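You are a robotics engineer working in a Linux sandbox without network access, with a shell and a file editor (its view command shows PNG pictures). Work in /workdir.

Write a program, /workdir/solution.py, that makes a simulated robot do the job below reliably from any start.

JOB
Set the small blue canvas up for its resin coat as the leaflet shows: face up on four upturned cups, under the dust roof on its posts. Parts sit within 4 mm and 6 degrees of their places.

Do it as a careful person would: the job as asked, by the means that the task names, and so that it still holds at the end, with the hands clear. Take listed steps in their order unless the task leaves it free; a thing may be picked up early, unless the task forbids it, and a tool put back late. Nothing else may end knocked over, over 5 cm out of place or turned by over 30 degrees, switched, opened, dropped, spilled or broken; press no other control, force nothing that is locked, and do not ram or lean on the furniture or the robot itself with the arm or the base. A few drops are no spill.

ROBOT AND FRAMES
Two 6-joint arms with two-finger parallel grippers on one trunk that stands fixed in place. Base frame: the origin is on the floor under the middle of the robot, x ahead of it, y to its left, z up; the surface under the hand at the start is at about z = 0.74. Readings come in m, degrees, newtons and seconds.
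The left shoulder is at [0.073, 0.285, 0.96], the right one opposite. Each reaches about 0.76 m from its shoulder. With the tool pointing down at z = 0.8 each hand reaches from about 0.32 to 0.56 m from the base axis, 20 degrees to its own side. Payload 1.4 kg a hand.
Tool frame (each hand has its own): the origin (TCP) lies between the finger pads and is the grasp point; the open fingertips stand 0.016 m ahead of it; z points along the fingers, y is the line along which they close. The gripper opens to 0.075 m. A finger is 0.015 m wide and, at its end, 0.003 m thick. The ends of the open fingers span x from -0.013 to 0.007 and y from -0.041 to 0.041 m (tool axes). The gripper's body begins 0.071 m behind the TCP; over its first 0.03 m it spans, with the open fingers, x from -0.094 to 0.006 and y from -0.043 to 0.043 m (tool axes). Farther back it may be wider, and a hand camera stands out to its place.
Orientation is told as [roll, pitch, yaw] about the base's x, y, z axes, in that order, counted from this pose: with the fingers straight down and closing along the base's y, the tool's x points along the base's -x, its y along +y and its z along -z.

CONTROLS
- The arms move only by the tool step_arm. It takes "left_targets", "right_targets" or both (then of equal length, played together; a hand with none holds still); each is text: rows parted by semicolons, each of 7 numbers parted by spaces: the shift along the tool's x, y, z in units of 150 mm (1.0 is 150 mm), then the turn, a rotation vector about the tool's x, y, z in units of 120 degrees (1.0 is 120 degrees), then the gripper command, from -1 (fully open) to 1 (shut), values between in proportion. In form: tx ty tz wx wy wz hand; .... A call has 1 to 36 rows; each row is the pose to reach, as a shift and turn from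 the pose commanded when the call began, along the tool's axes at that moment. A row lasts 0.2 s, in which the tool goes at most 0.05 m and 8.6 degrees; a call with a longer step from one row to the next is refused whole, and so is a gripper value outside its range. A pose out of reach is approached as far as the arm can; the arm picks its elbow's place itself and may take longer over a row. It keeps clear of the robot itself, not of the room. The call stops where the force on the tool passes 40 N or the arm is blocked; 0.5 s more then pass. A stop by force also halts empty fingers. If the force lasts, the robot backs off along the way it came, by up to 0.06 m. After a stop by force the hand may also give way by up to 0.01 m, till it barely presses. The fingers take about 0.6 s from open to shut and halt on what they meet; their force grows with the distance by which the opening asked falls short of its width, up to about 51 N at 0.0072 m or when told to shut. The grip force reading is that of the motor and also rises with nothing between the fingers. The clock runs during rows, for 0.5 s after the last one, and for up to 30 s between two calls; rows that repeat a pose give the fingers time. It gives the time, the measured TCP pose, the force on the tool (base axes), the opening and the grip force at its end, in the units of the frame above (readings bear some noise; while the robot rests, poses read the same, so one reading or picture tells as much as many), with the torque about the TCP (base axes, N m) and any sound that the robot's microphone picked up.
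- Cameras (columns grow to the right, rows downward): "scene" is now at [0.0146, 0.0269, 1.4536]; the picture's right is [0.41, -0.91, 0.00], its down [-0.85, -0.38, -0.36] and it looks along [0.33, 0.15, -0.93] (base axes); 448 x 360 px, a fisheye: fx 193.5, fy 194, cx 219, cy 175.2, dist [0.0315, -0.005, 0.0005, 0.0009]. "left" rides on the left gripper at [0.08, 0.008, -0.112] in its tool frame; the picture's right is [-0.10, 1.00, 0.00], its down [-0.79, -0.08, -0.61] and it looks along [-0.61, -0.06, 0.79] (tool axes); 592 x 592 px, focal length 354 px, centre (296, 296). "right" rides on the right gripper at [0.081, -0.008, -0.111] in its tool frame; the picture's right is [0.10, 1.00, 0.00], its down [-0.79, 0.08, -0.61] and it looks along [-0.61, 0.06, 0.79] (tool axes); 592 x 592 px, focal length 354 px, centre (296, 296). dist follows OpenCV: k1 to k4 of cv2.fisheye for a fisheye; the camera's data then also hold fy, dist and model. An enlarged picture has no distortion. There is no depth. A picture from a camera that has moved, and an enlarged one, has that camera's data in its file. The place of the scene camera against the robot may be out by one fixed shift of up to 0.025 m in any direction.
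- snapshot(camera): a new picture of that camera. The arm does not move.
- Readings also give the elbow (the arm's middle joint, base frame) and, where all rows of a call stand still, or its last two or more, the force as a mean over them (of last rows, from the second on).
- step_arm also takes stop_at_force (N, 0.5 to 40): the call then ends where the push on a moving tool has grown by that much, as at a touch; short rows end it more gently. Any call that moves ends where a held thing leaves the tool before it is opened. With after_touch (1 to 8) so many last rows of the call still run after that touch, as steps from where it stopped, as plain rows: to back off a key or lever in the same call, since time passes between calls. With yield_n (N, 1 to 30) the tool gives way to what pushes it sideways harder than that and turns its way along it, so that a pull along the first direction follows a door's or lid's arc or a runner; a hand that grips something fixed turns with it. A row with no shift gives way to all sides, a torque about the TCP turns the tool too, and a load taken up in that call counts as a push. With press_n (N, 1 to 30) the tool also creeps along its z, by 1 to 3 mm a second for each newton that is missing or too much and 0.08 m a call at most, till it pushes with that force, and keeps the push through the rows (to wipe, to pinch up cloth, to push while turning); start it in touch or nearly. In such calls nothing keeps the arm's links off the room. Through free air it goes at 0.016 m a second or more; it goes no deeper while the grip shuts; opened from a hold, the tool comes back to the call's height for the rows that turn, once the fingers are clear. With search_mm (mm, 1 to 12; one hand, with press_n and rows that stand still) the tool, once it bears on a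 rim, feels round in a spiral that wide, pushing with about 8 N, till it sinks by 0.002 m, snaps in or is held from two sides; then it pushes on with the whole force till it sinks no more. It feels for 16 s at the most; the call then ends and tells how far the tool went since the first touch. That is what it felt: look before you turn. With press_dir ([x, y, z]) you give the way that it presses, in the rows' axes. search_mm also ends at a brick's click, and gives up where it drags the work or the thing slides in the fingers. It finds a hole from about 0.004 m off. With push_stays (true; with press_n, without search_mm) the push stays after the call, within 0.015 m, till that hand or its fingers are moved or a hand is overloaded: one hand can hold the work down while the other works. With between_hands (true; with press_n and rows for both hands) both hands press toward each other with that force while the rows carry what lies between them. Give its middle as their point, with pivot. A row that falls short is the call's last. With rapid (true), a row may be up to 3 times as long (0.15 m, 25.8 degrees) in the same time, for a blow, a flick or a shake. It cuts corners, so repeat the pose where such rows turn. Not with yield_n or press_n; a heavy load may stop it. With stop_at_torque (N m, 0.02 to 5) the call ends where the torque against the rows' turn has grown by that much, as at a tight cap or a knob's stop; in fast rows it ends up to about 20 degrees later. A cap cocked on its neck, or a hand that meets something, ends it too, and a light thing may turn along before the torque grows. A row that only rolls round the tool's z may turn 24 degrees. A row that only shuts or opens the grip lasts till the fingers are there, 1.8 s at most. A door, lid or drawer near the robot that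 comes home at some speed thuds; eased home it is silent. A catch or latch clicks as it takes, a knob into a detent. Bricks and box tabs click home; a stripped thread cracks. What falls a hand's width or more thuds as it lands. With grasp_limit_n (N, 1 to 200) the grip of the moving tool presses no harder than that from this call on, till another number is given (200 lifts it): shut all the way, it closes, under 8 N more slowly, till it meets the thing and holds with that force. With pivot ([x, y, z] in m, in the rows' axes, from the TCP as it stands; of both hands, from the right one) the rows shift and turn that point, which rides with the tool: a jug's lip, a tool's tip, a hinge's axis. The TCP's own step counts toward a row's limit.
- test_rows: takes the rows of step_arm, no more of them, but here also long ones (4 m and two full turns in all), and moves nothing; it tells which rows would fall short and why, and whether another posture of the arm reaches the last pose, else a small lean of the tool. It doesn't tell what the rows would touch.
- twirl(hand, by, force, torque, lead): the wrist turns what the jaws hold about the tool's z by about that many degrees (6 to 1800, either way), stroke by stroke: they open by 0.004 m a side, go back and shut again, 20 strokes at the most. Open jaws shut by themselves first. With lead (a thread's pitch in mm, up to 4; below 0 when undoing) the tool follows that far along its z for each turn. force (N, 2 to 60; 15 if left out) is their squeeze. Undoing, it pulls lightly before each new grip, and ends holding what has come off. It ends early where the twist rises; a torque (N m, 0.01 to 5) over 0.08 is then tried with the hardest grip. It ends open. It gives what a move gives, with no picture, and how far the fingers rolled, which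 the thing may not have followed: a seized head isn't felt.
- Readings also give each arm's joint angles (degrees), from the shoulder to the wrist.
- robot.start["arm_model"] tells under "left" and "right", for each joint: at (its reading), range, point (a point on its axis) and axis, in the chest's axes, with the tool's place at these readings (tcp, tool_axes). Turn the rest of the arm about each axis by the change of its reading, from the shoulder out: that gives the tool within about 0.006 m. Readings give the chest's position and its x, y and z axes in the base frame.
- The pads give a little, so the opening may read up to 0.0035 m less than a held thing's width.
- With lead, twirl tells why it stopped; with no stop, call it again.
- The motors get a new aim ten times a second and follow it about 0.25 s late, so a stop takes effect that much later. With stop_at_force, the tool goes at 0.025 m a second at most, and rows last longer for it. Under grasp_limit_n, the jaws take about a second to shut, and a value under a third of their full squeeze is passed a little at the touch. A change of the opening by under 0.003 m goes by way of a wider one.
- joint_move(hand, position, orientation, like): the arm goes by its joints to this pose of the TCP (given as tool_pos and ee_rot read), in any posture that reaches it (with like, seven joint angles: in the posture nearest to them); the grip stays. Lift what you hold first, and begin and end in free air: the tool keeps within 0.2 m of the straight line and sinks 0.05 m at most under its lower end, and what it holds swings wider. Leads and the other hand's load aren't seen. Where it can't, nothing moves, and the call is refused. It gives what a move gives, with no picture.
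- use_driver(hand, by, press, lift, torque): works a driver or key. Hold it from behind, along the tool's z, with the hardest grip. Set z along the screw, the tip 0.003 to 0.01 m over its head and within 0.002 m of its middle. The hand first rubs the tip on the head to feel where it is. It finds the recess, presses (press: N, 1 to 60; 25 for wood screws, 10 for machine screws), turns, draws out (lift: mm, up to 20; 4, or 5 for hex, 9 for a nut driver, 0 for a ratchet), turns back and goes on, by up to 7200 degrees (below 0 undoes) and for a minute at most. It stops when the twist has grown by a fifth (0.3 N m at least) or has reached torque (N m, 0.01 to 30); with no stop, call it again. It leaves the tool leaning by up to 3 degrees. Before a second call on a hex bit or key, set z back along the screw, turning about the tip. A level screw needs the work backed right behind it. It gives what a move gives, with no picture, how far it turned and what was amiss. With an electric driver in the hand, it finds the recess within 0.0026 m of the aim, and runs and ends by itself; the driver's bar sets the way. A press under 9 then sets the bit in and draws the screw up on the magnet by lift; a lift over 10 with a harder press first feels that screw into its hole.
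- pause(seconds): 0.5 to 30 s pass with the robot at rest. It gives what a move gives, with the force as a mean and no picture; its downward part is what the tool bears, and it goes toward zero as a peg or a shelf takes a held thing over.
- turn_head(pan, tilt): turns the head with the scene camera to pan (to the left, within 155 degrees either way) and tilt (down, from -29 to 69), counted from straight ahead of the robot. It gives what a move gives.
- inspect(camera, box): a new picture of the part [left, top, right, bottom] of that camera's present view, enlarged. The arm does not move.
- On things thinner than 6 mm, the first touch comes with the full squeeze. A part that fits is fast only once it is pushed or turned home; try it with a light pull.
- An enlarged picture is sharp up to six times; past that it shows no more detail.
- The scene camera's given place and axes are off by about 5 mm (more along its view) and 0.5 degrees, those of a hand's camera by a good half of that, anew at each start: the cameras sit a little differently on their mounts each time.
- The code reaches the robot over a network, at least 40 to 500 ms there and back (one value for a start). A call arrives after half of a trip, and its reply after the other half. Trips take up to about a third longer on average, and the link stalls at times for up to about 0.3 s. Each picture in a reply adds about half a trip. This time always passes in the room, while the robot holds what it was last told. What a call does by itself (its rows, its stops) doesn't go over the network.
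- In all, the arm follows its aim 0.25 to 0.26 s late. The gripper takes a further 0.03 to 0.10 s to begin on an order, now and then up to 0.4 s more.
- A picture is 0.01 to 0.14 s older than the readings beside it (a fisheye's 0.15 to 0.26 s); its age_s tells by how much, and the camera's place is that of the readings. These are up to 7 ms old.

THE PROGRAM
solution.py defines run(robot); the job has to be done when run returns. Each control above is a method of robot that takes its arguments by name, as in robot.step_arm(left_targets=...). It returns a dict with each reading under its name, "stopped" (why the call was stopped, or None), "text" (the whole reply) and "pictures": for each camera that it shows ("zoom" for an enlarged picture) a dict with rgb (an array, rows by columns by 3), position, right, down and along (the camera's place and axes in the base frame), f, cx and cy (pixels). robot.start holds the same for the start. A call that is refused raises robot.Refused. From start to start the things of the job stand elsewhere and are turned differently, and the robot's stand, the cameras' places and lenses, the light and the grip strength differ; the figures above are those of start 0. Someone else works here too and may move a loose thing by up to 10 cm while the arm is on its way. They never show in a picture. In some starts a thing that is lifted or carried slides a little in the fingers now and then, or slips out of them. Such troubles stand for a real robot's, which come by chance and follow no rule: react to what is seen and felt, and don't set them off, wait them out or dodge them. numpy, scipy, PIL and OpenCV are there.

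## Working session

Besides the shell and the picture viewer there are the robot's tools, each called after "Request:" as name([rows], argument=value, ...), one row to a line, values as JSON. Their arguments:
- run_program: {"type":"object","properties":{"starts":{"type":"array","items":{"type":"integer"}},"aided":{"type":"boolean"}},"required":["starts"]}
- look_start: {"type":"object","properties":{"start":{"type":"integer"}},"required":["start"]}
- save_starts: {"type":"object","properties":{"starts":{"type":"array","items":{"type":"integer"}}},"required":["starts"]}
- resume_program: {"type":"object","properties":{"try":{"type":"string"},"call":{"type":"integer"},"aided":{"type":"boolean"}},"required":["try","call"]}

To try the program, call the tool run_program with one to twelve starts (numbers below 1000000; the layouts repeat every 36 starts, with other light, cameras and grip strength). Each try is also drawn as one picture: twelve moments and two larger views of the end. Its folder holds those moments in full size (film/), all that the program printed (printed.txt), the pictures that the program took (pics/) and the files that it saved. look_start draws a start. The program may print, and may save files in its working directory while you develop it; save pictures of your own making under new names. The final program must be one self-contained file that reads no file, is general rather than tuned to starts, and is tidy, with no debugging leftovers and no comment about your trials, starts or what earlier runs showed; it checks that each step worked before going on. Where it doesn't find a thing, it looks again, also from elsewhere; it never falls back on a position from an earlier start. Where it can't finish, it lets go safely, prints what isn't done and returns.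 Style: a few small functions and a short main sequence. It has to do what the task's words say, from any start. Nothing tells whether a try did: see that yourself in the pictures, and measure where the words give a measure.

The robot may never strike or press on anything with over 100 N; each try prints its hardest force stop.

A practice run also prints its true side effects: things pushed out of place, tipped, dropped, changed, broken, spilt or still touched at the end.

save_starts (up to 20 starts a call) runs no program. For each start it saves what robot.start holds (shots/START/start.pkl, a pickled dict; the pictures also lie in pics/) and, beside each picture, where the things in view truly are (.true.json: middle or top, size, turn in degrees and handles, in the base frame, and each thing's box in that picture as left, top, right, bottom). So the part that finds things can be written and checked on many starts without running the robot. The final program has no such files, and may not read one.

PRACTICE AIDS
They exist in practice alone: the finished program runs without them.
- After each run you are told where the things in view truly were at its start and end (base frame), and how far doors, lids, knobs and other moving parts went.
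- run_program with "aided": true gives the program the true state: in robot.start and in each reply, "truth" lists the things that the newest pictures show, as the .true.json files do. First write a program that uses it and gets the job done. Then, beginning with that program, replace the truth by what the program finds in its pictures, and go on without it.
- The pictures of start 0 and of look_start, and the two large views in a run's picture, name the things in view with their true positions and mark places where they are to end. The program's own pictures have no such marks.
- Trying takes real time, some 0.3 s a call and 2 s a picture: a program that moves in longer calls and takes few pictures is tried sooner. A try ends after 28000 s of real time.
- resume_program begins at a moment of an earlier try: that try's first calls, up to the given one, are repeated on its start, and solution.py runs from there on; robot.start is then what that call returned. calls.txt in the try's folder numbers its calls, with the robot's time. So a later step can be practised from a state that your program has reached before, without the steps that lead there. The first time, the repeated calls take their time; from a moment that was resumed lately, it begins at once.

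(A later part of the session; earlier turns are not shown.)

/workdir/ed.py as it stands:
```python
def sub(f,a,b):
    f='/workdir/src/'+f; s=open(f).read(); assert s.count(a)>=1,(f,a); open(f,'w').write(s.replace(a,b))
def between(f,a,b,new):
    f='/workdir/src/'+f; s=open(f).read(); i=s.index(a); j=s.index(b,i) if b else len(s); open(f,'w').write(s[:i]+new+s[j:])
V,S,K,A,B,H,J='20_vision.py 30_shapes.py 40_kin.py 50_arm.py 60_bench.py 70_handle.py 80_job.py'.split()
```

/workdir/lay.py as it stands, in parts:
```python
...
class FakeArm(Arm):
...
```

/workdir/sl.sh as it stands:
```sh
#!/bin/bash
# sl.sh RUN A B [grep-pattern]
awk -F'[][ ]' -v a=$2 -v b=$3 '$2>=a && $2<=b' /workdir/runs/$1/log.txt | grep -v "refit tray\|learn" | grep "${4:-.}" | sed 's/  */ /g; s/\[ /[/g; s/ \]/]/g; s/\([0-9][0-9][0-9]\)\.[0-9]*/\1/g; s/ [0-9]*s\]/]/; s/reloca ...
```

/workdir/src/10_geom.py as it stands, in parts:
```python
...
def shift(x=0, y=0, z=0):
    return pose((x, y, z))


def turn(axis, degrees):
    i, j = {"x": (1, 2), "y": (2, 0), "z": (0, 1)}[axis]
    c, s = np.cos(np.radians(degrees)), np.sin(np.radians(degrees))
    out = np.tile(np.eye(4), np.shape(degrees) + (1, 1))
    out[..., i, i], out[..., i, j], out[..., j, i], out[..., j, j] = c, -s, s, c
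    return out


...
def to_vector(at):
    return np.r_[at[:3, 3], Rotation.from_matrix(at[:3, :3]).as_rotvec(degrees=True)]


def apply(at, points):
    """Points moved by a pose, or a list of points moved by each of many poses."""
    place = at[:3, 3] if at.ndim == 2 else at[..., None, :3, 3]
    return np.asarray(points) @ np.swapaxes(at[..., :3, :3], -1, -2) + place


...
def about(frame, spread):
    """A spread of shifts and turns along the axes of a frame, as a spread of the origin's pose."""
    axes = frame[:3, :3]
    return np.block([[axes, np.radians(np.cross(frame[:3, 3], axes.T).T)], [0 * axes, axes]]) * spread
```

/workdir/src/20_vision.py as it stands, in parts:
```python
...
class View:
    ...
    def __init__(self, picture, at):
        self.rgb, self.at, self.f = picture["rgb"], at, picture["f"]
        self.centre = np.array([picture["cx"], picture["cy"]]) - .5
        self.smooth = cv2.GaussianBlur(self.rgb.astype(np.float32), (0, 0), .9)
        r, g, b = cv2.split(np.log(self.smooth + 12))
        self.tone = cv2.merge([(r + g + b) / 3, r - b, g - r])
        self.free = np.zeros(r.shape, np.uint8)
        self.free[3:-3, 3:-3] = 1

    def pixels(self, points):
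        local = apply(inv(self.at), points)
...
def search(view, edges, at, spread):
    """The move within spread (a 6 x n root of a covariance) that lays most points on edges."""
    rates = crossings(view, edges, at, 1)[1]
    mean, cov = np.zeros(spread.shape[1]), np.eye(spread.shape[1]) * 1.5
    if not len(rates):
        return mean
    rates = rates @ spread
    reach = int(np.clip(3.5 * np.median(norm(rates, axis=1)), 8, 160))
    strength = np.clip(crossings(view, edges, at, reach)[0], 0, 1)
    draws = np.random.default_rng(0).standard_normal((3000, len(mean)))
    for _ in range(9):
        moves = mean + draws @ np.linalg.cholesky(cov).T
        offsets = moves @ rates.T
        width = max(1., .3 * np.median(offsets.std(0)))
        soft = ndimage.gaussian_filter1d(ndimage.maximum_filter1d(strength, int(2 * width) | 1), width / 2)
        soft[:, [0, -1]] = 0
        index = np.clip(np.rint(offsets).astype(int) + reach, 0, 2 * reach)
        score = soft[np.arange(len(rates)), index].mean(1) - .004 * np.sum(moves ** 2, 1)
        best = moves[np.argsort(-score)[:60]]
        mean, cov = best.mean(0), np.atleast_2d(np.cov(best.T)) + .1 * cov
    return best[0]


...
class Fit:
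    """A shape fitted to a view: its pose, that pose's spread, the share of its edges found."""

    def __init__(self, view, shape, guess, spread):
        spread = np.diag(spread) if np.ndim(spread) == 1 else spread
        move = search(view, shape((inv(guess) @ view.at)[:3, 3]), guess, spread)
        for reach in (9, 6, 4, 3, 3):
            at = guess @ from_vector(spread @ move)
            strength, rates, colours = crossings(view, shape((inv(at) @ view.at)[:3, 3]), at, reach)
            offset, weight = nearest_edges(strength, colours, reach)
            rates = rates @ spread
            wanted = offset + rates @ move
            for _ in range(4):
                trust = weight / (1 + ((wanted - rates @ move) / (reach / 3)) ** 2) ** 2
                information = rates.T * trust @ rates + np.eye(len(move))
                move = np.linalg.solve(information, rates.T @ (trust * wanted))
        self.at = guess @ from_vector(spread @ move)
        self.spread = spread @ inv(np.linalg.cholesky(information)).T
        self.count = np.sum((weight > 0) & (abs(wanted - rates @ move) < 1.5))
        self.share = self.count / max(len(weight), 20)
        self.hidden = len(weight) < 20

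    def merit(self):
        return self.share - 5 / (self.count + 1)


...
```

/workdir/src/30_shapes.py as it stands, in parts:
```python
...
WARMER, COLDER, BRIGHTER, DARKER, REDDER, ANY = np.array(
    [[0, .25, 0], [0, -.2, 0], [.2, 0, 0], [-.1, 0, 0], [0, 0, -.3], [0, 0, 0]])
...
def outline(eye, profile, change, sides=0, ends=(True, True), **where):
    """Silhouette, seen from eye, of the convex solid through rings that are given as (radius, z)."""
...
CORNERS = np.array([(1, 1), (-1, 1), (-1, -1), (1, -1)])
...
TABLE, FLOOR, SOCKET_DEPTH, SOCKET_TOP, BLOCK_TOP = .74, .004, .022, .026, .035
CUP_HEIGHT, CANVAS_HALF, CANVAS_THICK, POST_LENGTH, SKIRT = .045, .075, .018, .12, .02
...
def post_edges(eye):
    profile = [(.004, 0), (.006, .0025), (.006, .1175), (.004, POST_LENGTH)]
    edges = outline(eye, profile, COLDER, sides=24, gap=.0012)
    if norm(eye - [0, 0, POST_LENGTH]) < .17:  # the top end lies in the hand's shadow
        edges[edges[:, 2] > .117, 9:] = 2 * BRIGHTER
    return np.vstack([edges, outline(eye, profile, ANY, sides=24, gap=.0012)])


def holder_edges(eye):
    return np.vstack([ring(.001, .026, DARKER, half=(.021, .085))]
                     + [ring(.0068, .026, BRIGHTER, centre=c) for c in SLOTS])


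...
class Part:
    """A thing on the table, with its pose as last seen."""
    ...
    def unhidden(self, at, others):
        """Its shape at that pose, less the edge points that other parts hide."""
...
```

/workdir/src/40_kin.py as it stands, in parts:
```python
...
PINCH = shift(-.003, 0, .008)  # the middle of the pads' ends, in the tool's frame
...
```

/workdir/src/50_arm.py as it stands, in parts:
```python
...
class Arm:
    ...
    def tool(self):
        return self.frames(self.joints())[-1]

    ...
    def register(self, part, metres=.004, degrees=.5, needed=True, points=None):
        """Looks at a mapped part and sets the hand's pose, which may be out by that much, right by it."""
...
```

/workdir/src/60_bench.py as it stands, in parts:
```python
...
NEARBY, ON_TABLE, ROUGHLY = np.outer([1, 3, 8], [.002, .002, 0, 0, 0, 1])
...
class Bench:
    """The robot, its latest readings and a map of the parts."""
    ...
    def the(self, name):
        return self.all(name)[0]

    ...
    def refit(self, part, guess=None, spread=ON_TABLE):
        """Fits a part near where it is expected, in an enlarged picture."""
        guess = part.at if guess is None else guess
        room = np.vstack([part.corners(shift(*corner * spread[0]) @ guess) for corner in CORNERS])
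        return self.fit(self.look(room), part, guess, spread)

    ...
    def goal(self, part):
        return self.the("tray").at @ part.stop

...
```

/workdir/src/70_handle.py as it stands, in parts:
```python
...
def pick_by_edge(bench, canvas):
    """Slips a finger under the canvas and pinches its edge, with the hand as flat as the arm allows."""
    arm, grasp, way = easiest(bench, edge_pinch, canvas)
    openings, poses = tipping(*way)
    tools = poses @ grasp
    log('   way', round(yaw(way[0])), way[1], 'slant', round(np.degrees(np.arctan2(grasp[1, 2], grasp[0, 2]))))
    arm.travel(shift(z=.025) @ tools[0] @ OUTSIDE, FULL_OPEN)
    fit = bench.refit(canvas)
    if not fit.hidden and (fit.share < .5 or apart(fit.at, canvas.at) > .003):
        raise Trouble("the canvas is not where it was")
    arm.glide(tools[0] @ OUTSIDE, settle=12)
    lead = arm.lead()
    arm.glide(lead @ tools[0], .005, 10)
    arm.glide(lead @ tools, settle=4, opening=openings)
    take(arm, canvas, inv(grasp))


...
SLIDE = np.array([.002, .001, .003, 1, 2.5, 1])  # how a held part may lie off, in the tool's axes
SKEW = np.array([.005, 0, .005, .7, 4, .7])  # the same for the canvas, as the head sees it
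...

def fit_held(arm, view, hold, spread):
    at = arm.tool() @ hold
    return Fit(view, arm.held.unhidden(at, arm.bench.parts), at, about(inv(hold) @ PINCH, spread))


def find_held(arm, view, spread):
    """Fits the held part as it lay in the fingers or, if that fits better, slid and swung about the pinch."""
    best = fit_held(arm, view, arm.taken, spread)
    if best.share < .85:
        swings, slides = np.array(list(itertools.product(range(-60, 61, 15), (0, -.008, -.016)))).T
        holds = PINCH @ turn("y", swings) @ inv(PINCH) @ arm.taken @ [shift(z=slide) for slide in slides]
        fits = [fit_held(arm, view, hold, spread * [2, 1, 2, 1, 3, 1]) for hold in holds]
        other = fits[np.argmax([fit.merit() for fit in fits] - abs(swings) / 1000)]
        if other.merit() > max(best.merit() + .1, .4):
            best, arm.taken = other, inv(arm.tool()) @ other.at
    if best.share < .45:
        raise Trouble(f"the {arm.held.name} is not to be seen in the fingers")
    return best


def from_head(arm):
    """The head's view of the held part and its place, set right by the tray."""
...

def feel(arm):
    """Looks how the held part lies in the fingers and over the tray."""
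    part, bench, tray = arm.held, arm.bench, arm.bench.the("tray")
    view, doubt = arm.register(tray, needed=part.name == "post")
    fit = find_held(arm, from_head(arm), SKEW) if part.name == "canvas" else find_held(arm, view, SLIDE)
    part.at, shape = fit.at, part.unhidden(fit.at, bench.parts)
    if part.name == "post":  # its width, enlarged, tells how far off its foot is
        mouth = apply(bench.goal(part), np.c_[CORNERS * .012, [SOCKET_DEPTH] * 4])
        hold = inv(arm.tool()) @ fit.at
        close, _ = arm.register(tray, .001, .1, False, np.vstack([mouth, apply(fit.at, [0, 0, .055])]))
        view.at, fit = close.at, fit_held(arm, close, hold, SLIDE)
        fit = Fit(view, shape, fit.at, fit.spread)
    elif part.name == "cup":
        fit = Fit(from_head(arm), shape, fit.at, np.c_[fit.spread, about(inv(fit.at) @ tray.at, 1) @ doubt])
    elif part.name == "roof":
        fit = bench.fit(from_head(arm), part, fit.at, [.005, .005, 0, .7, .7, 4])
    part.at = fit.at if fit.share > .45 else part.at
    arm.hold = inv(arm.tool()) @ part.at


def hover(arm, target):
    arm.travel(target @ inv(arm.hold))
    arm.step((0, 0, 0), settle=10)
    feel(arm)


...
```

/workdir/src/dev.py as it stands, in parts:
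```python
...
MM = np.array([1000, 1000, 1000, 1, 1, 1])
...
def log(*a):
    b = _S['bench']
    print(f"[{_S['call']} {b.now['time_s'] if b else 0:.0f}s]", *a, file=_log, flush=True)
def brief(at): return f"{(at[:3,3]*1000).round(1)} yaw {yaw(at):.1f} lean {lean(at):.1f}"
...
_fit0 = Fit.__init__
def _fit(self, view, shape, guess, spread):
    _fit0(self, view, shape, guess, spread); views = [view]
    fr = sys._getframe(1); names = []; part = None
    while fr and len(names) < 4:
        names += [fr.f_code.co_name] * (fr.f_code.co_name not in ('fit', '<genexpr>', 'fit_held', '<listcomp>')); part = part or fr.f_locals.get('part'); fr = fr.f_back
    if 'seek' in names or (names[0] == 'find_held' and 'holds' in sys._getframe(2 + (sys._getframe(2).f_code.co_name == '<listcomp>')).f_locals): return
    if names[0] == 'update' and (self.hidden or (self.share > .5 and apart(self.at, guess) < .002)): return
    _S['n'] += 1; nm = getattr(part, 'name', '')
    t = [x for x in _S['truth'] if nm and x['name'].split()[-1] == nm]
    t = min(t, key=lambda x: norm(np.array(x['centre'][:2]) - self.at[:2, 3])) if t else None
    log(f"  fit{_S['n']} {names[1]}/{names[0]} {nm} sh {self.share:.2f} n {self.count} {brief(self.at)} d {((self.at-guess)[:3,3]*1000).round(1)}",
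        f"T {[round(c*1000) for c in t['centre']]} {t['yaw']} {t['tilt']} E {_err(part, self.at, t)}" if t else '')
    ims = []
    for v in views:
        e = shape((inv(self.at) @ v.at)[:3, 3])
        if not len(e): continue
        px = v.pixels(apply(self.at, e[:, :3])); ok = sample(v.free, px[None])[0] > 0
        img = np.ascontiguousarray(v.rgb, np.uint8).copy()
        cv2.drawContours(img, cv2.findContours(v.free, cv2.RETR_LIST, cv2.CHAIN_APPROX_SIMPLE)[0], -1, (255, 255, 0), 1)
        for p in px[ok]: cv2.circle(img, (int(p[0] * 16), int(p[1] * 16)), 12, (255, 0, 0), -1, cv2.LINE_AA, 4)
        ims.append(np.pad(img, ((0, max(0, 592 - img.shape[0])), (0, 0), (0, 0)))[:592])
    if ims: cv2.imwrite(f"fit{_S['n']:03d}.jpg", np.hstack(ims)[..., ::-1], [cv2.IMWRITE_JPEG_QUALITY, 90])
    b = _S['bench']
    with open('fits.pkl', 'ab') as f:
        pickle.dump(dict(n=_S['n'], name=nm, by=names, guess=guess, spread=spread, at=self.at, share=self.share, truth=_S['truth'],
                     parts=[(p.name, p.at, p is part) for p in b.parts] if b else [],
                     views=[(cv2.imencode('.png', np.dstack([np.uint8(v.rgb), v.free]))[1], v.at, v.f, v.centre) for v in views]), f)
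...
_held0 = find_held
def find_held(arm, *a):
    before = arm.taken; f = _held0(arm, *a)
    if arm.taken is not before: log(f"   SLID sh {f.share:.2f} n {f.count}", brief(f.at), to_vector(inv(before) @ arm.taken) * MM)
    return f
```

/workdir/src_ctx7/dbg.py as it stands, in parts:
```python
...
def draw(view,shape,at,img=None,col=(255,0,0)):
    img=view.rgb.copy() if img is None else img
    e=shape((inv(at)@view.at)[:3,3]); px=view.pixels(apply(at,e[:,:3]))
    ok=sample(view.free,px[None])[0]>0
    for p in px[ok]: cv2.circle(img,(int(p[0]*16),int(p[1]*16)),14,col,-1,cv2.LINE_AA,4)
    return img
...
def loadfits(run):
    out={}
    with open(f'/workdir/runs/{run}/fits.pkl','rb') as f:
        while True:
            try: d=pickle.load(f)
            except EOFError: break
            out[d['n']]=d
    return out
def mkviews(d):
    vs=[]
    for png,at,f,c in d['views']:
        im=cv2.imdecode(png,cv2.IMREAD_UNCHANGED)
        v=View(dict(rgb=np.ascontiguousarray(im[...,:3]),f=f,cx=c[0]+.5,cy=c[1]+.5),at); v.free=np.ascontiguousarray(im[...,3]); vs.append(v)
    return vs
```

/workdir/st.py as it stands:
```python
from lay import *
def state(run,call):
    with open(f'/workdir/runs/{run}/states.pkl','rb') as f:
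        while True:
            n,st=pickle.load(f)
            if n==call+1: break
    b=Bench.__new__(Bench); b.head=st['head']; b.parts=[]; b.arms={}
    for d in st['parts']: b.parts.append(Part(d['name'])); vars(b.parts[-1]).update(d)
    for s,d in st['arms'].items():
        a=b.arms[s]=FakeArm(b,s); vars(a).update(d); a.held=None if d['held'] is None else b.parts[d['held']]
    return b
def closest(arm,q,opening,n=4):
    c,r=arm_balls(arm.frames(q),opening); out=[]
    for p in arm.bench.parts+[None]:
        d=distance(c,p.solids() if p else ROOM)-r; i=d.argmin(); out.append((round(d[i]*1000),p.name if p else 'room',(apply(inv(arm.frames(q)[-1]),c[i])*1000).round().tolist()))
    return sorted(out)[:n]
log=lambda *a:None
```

```bash
cd /workdir && cat > e5.py <<'EOF'
import sys; sys.path.insert(0,'/workdir')
from ed import *
sub(V,'''        self.free[3:-3, 3:-3] = 1
''','''        self.free[3:-3, 3:-3] = 1
        self.doubt = np.zeros((6, 0))  # the spread of the tray's pose between this view and the one fitted before
''')
sub(V,'''    """A shape fitted to a view: its pose, that pose's spread, the share of its edges found."""

    def __init__(self, view, shape, guess, spread):''','''    """A shape fitted to a view: its pose, that pose's spread, the share of its edges found here and before."""

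    def __init__(self, view, shape, guess, spread, before=None):''')
between(V,'        self.count = np.sum(','    def merit','''        self.count = np.sum((weight > 0) & (abs(wanted - rates @ move) < 1.5)) + (before.count if before else 0)
        self.visible = len(weight) + (before.visible if before else 0)
        self.share, self.hidden = self.count / max(self.visible, 20), self.visible < 20

''')
between(H,'def fit_held(','def find_held','''def fit_held(arm, views, hold, spread):
    """Fits the held part in one view after the other."""
    at, tray, fit = arm.tool() @ hold, arm.bench.the("tray"), None
    shape, spread = arm.held.unhidden(at, arm.bench.parts), about(inv(hold) @ PINCH, spread)
    for view in views:
        fit = Fit(view, shape, at, np.c_[spread, about(inv(at) @ tray.at, 1) @ view.doubt], fit)
        at, spread = fit.at, fit.spread
    return fit


''')
sub(H,'def find_held(arm, view, spread)','def find_held(arm, views, spread)')
sub(H,'fit_held(arm, view, ','fit_held(arm, views, ')
between(H,'def feel(','def hover','''def feel(arm):
    """Looks how the held part lies in the fingers and over the tray."""
    part, bench, tray = arm.held, arm.bench, arm.bench.the("tray")
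    hand, doubt = arm.register(tray, needed=part.name == "post")
    head = from_head(arm)
    head.doubt = doubt * (part.name != "canvas")
    views = {"canvas": [head], "roof": [hand]}.get(part.name, [hand, head])
    fit = find_held(arm, views, SKEW if part.name == "canvas" else SLIDE)
    part.at, hold = fit.at, inv(arm.tool()) @ fit.at
    if part.name == "post":  # its width, enlarged, tells how far off its foot is
        mouth = apply(bench.goal(part), np.c_[CORNERS * .012, [SOCKET_DEPTH] * 4])
        close, _ = arm.register(tray, .001, .1, False, np.vstack([mouth, apply(fit.at, [0, 0, .055])]))
        hand.at = close.at
        fit = fit_held(arm, [close, hand, head], hold, SLIDE)
    elif part.name == "roof":
        fit = bench.fit(head, part, fit.at, [.005, .005, 0, .7, .7, 4])
    part.at = fit.at if fit.share > .45 else part.at
    arm.hold = inv(arm.tool()) @ part.at


''')
sub(H,'''    fit = bench.refit(canvas)
    if not fit.hidden and (fit.share < .5 or''','''    fit = bench.refit(canvas, spread=NEARBY / 2)
    if not fit.hidden and (fit.share < .45 or''')
sub('dev.py','''def _fit(self, view, shape, guess, spread):
    _fit0(self, view, shape, guess, spread);''','''def _fit(self, view, shape, guess, spread, before=None):
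    _fit0(self, view, shape, guess, spread, before);''')
EOF
python3 e5.py; cat > h10.py <<'EOF'
from st import *
from multiprocessing import Pool
D=pickle.load(open('heldposts.pkl','rb'))
def job(a):
    i,pert=a; d=D[i]
    b=Bench.__new__(Bench); b.parts=[Part(n,at) for n,at,_ in d['hand']['parts']]; arm=FakeArm(b,d['side']); b.arms={d['side']:arm}
    arm.held=[p for p,x in zip(b.parts,d['hand']['parts']) if x[2]][0]
    hand=mkviews(d['hand'])[0]; head=mkviews(d['head'])[0]; head.doubt=np.diag([.0004]*3+[.1]*3); tool=hand.at@inv(d['mount']); arm.tool=lambda:tool
    arm.taken=before=PINCH@turn('y',pert[0])@inv(PINCH)@d['taken']@shift(z=pert[1])
    try: f=find_held(arm,[hand,head],SLIDE)
    except Trouble: return i,pert,None,0,0
    return i,pert,to_vector(inv(d['final']['at'])@f.at)*MM,f.share,arm.taken is not before
if __name__=='__main__':
    cv2.setNumThreads(0)
    ok=[i for i,d in enumerate(D) if not(d['run']=='040_start47' and d['call']>363)]; rng=np.random.default_rng(1)
    with Pool(4) as P:
        for i,p,e,sh,sl in P.map(job,[(i,(0,0)) for i in ok]):
            if sl or e is None or norm(e[:3])>8: print(D[i]['run'],D[i]['call'],e,round(sh,2),sl)
        bad=0; ok=[i for i in ok if not(D[i]['run']=='040_start47' and D[i]['call']>360)]
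        for i,p,e,sh,sl in P.map(job,[(i,(round(rng.normal()*12),round(rng.uniform(0,.015),3))) for i in ok]):
            if e is None or norm(e[:3])>8 or norm(e[3:])>6: bad+=1; print('pert',D[i]['run'][9:],D[i]['call'],p,None if e is None else (norm(e[:3]).round(),norm(e[3:]).round()),round(sh,2),sl) if bad<14 else 0
        print(bad,len(ok))
    F=loadfits('040_start77')
    for n in (90,95,100):
        d=F[n]; b=Bench.__new__(Bench); b.parts=[Part(k,at) for k,at,_ in d['parts']]; f=b.fit(mkviews(d)[0],b.the('canvas'),d['guess'],NEARBY/2); print(f.share,f.count,(f.at-d['guess'])[:2,3]*1000)
EOF
nproc; OMP_NUM_THREADS=1 python3 h10.py | sed 's/np.float64//g'
```

```text
2
040_start47 311 [  0.3   -0.61 -21.     2.48  -1.15  -0.05] 0.87 True
040_start47 315 [  1.77   5.45 -17.62   7.53  -2.46  -0.12] 0.89 True
040_start47 319 [  1.6    6.24 -11.02   6.77  -2.16  -0.14] 0.84 True
040_start47 323 [  0.69   2.71 -18.9    5.96  -1.47  -0.14] 0.82 True
040_start47 327 [  0.63   1.98 -16.61   5.21  -1.51  -0.11] 0.9 True
040_start47 331 [  1.25   2.85 -27.58   5.06  -1.88  -0.1 ] 0.83 True
040_start47 362 [ 0.73 11.51 17.89  9.34 -1.29 -0.23] 0.62 False
pert 47 327 (16, 0.015) ((3.0), (7.0)) 0.94 False
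pert 53 209 (0, 0.007) ((6.0), (7.0)) 0.87 False
pert 53 288 (-4, 0.006) ((5.0), (8.0)) 0.88 True
pert 54 328 (-18, 0.004) ((14.0), (8.0)) 0.9 True
pert 54 401 (6, 0.007) ((8.0), (5.0)) 0.89 False
pert 55 294 (-10, 0.014) ((19.0), (7.0)) 0.62 False
6 124
0.8888888888888888 80 [-0.17 -0.24]
0.8876404494382022 79 [-0.16 -0.34]
0.9080459770114943 79 [-0.17 -0.24]
```

```bash
cd /workdir && ./sl.sh 040_start47 305 345 "headpost\|SLID\|foot\|TROUB\|take" | grep -v " tray " | sed 's/yaw [0-9.-]* //' | cut -c1-140; cat > h11.py <<'EOF'
from st import *
D=pickle.load(open('heldposts.pkl','rb')); d=[d for d in D if d['run']=='040_start47' and d['call']==323][0]
a=draw(mkviews(d['final'])[0],post_edges,d['final']['at'],col=(0,255,0)); v=mkviews(d['head'])[0]; b=draw(v,post_edges,d['final']['at'],col=(0,255,0))
cv2.imwrite('pics/m.png',np.hstack([a[:,100:500],cv2.resize(b,(592,592))])[...,::-1])
EOF
python3 h11.py
```

```text
[305] fit186 feel/headpost post sh 1.00 n 66 [400 100 789] lean 1.4 d [0.6 0.6 -0.4] T [402, 83, 851] -24.0 1 E [2.3 2. -1.2]
[307] SLID sh 0.93 n 87 [409 111 766] lean 8.4 [-2.3 -11.6 -12.6 -7.6 1.4 0.1]
[309] fit193 feel/headpost post sh 1.00 n 66 [407 104 771] lean 2.3 d [0.1 -2.8 -0.3] T [405, 86, 837] -25.0 1 E [3. 0.8 -5.9]
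[313] fit200 feel/headpost post sh 1.00 n 68 [400 100 775] lean 2.1 d [0.4 0.9 -1.5] T [403, 85, 837] -25.0 2 E [1.3 0.6 -1.2]
[317] fit207 feel/headpost post sh 1.00 n 70 [404 104 768] lean 1.4 d [0.1 -1.6 -0.7] T [405, 88, 833] -25.0 2 E [1.4 1. -4.6]
[321] fit214 feel/headpost post sh 0.99 n 73 [406 104 772] lean 2.1 d [0.3 -3.4 -0.2] T [406, 88, 839] -25.0 3 E [2.2 1.5 -6.7]
[325] fit221 feel/headpost post sh 1.00 n 70 [402 99.2 775] lean 3.4 d [0.3 -0.2 -1.1] T [405, 85, 838] -25.0 5 E [1.4 0.8 -2.7]
[329] fit228 feel/headpost post sh 1.00 n 70 [401 102 773] lean 3.4 d [0.2 -0.3 -0.7] T [404, 88, 835] -25.0 5 E [1.5 0.8 -2.]
[333] fit235 feel/headpost post sh 0.94 n 66 [403 102 772] lean 2.6 d [0.2 -0.4 -0.5] T [406, 89, 834] -25.0 5 E [0.7 -0.6 -1.6]
[335] foot [0.8 0.7 -7.8]
[337] foot [0.7 0.8 -19.]
```

View /workdir/pics/m.png

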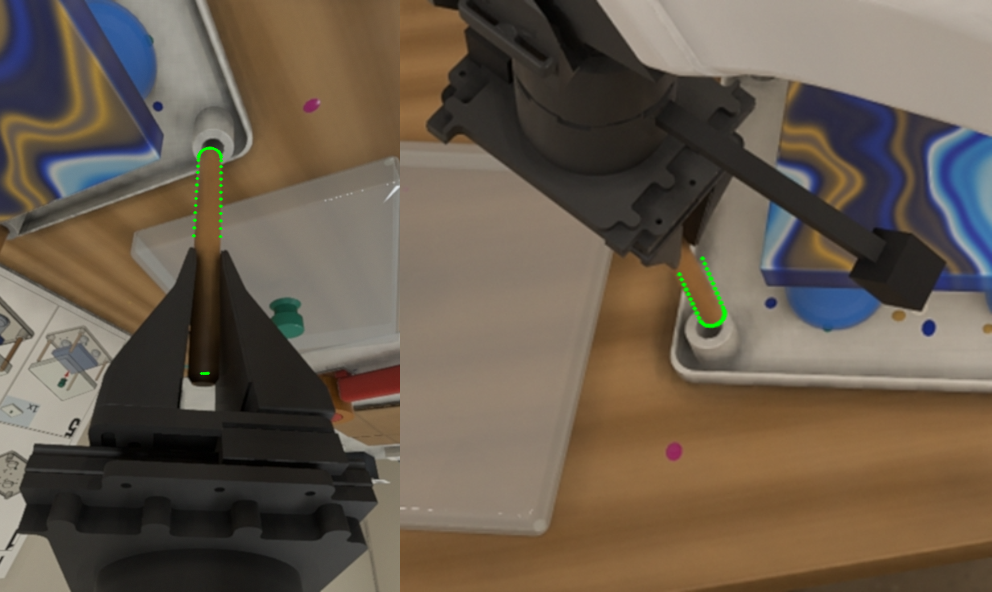

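```bash
cd /workdir && cat > e6.py <<'EOF'
import sys; sys.path.insert(0,'/workdir')
from ed import *
between(S,'    edges = outline(eye, profile, COLDER','def holder_edges','''    edges = np.vstack([outline(eye, profile, change, sides=24, gap=.0012) for change in (COLDER, ANY)])
    if norm(eye - [0, 0, POST_LENGTH]) < .13:  # in the fingers little of its top end shows, and that in shadow
        top = edges[:, 2] > .117
        edges[top, 9:] = 2 * BRIGHTER
        edges = np.repeat(edges, 1 + 2 * top, 0)
    return edges


''')
sub(V,'''        self.share, self.hidden =''','''        self.stray = move @ move + (before.stray if before else 0)
        self.share, self.hidden =''')
between(H,'    best = fit_held(arm, views, arm.taken, spread)','    if best.share < .45:','''    best = fit_held(arm, views, arm.taken, spread)
    if best.share - best.stray / 300 < .82:
        swings, slides = np.array(list(itertools.product(range(-60, 61, 15), (0, -.008, -.016)))).T
        holds = PINCH @ turn("y", swings) @ inv(PINCH) @ arm.taken @ [shift(z=slide) for slide in slides]
        fits = [best] + [fit_held(arm, views, hold, spread * [2, 1, 2, 1, 3, 1]) for hold in holds]
        best = fits[np.argmax([fit.merit() - fit.stray / 300 for fit in fits] - np.r_[0, .08 + abs(swings) / 1000])]
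''')
between('dev.py','def find_held(',None,'''def find_held(arm, *a):
    f = _held0(arm, *a); d = to_vector(inv(arm.tool() @ arm.taken) @ f.at) * MM
    if norm(d[:3]) > 6 or norm(d[3:]) > 5: log(f"   SLID {arm.held.name} sh {f.share:.2f} n {f.count} stray {f.stray:.0f}", brief(f.at), d)
    return f
''')
s=open('h10.py').read()
s=s.replace("@d['taken']@","@(next(x for x in D if x['run']==d['run'] and x['call']>300)['taken'] if d['run']=='040_start47' and 300<d['call']<340 else d['taken'])@")
s=s.replace("f.share,arm.taken is not before","f.share,round(f.stray)").replace("if sl or e is None or norm(e[:3])>8","if e is None or norm(e[:3])>6")
open('h10.py','w').write(s)
EOF
python3 e6.py; time OMP_NUM_THREADS=1 python3 h10.py | sed 's/np.float64//g'
```

```text
040_start47 315 [ 1.57  3.59  5.17  7.53 -1.8  -0.12] 0.93 8
040_start47 319 [ 1.91  5.97  8.62  8.   -1.74 -0.15] 0.91 6
040_start47 362 [ 0.74 11.54 18.01  9.35 -1.26 -0.22] 0.63 4
040_start54 308 [-0.67 -3.34 -6.11 -9.46 -0.3  -0.01] 0.83 20
040_start54 312 [  0.89 -10.35 -10.01  -7.92  -0.85  -0.06] 0.91 2
040_start54 316 [  0.84 -10.33  -9.58  -9.2   -0.86   0.02] 0.93 2
040_start54 324 [  0.75 -10.18  -9.65  -8.47  -0.77  -0.05] 0.93 2
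pert 47 319 (-9, 0.004) ((11.0), (9.0)) 0.94 4
pert 47 323 (0, 0.004) ((3.0), (7.0)) 0.9 9
pert 47 327 (16, 0.015) ((2.0), (6.0)) 0.91 3
pert 47 331 (-33, 0.011) ((3.0), (7.0)) 0.93 4
pert 51 289 (-20, 0.001) ((12.0), (13.0)) 0.84 13
pert 54 328 (-18, 0.004) ((14.0), (8.0)) 0.93 1
pert 54 401 (6, 0.007) ((9.0), (5.0)) 0.91 1
pert 55 234 (-12, 0.003) ((9.0), (10.0)) 0.7 6
pert 80 231 (-6, 0.003) ((10.0), (8.0)) 0.77 1
pert 80 260 (5, 0.01) ((8.0), (8.0)) 0.77 11
10 124
0.8888888888888888 80 [-0.17 -0.24]
0.8876404494382022 79 [-0.16 -0.34]
0.9080459770114943 79 [-0.17 -0.24]
real	2m54.883s
user	5m31.968s
sys	0m6.774s
```

```bash
cd /workdir && cat > e7.py <<'EOF'
import sys; sys.path.insert(0,'/workdir')
from ed import *
between(H,'def feel(','def hover','''def feel(arm):
    """Looks how the held part lies in the fingers and over the tray."""
    part, bench, tray = arm.held, arm.bench, arm.bench.the("tray")
    hand, doubt = arm.register(tray, needed=part.name == "post")
    head = from_head(arm)
    views = {"canvas": [head], "roof": [hand]}.get(part.name, [hand, head])
    head.doubt = doubt * (len(views) > 1)
    if part.name == "post":  # its width, enlarged, tells how far off its foot is
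        mouth = apply(bench.goal(part), np.c_[CORNERS * .012, [SOCKET_DEPTH] * 4])
        shaft = apply(arm.tool() @ arm.hold, [(0, 0, -.004), (0, 0, .055)])
        close, _ = arm.register(tray, .001, .1, False, np.vstack([mouth, shaft]))
        hand.at, views = close.at, [close] + views
    part.at = find_held(arm, views, SKEW if part.name == "canvas" else SLIDE).at
    if part.name == "roof":
        fit = bench.fit(head, part, part.at, [.005, .005, 0, .7, .7, 4])
        part.at = fit.at if fit.share > .45 else part.at
    arm.hold = inv(arm.tool()) @ part.at


''')
sub(V,"np.clip(3.5 * np.median(norm(rates, axis=1)), 8, 160)","np.clip(3.5 * np.quantile(norm(rates, axis=1), .9), 8, 160)")
s=open('h10.py').read()
s=s.replace("hand=mkviews(d['hand'])[0];","hand=mkviews(d['final'])[0]; close=mkviews(d['zoom'])[0];").replace("[hand,head]","[close,hand,head]")
s=s.replace("        for i,p,e,sh,sl in P.map(job,[(i,(0,0)) for i in ok]):","        R=P.map(job,[(i,(0,0)) for i in ok]); print(np.quantile([norm(r[2][:3]) for r in R],[.5,.9]),np.quantile([r[3]-r[4]/300 for r in R],[.02,.1,.25,.5]))\n        for i,p,e,sh,sl in R:").replace("norm(e[:3])>6: print","norm(e[:3])>3: print")
s=s[:s.index("    F=loadfits")]
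open('h10.py','w').write(s)
EOF
python3 e7.py; time OMP_NUM_THREADS=1 python3 h10.py | sed 's/np.float64//g'
```

```text
[0.42 2.35] [0.68 0.75 0.81 0.85]
040_start47 307 [ 0.76  3.92  4.82  4.77 -0.7  -0.07] 0.87 6
040_start47 315 [ 1.6   3.61  5.24  7.37 -1.7  -0.08] 0.89 8
040_start47 319 [ 1.87  5.98  8.57  7.87 -1.53 -0.11] 0.87 7
040_start47 323 [ 1.09  1.76  2.43  6.1  -1.07 -0.08] 0.88 7
040_start47 327 [ 1.07  1.88  2.57  6.03 -1.04 -0.08] 0.87 7
040_start47 331 [ 1.02  1.91  2.7   5.95 -1.02 -0.08] 0.87 7
040_start47 362 [ 0.66 10.29 16.69 11.95 -0.44 -0.04] 0.55 7
040_start54 328 [-0.15  2.27  2.22  2.27  0.14  0.  ] 0.83 9
040_start80 326 [-0.94 -1.65 -2.33 -3.34  0.82  0.08] 0.86 14
040_start80 330 [-0.87 -1.64 -2.7  -2.91  0.73  0.12] 0.92 18
pert 47 272 (-6, 0.006) ((9.0), (12.0)) 0.76 6
pert 47 315 (0, 0.006) ((7.0), (8.0)) 0.89 12
pert 47 319 (-9, 0.004) ((11.0), (8.0)) 0.89 7
pert 47 323 (0, 0.004) ((3.0), (6.0)) 0.87 10
pert 47 327 (16, 0.015) ((3.0), (6.0)) 0.89 5
pert 47 331 (-33, 0.011) ((3.0), (6.0)) 0.88 6
pert 51 289 (-20, 0.001) ((7.0), (8.0)) 0.94 8
pert 51 324 (-8, 0.004) ((8.0), (6.0)) 0.75 3
pert 54 324 (5, 0.003) ((9.0), (7.0)) 0.9 1
pert 77 347 (-33, 0.002) ((10.0), (11.0)) 0.55 3
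pert 80 231 (-6, 0.003) ((9.0), (8.0)) 0.77 5
pert 80 260 (5, 0.01) ((8.0), (8.0)) 0.82 18
pert 80 322 (9, 0.001) ((6.0), (7.0)) 0.66 5
14 124
real	4m19.521s
user	8m15.817s
sys	0m3.396s
```

```bash
cd /workdir && cat build.sh && wc -l src/*.py
```

```text
#!/bin/bash
# build.sh [extra files appended]
cd /workdir; cat src/[1-9]*.py "$@" > solution.py; python3 -m py_compile solution.py
   71 src/10_geom.py
  162 src/20_vision.py
  195 src/30_shapes.py
   65 src/40_kin.py
  257 src/50_arm.py
  211 src/60_bench.py
  377 src/70_handle.py
  126 src/80_job.py
   30 src/base0.py
   47 src/dbg.py
  100 src/dev.py
   19 src/kin0.py
   16 src/mot0.py
   20 src/t_all.py
   22 src/t_cal.py
   16 src/t_cup.py
   20 src/t_dith.py
   11 src/t_post.py
   17 src/x1.py
   19 src/x2.py
    7 src/x3.py
 1808 total
```

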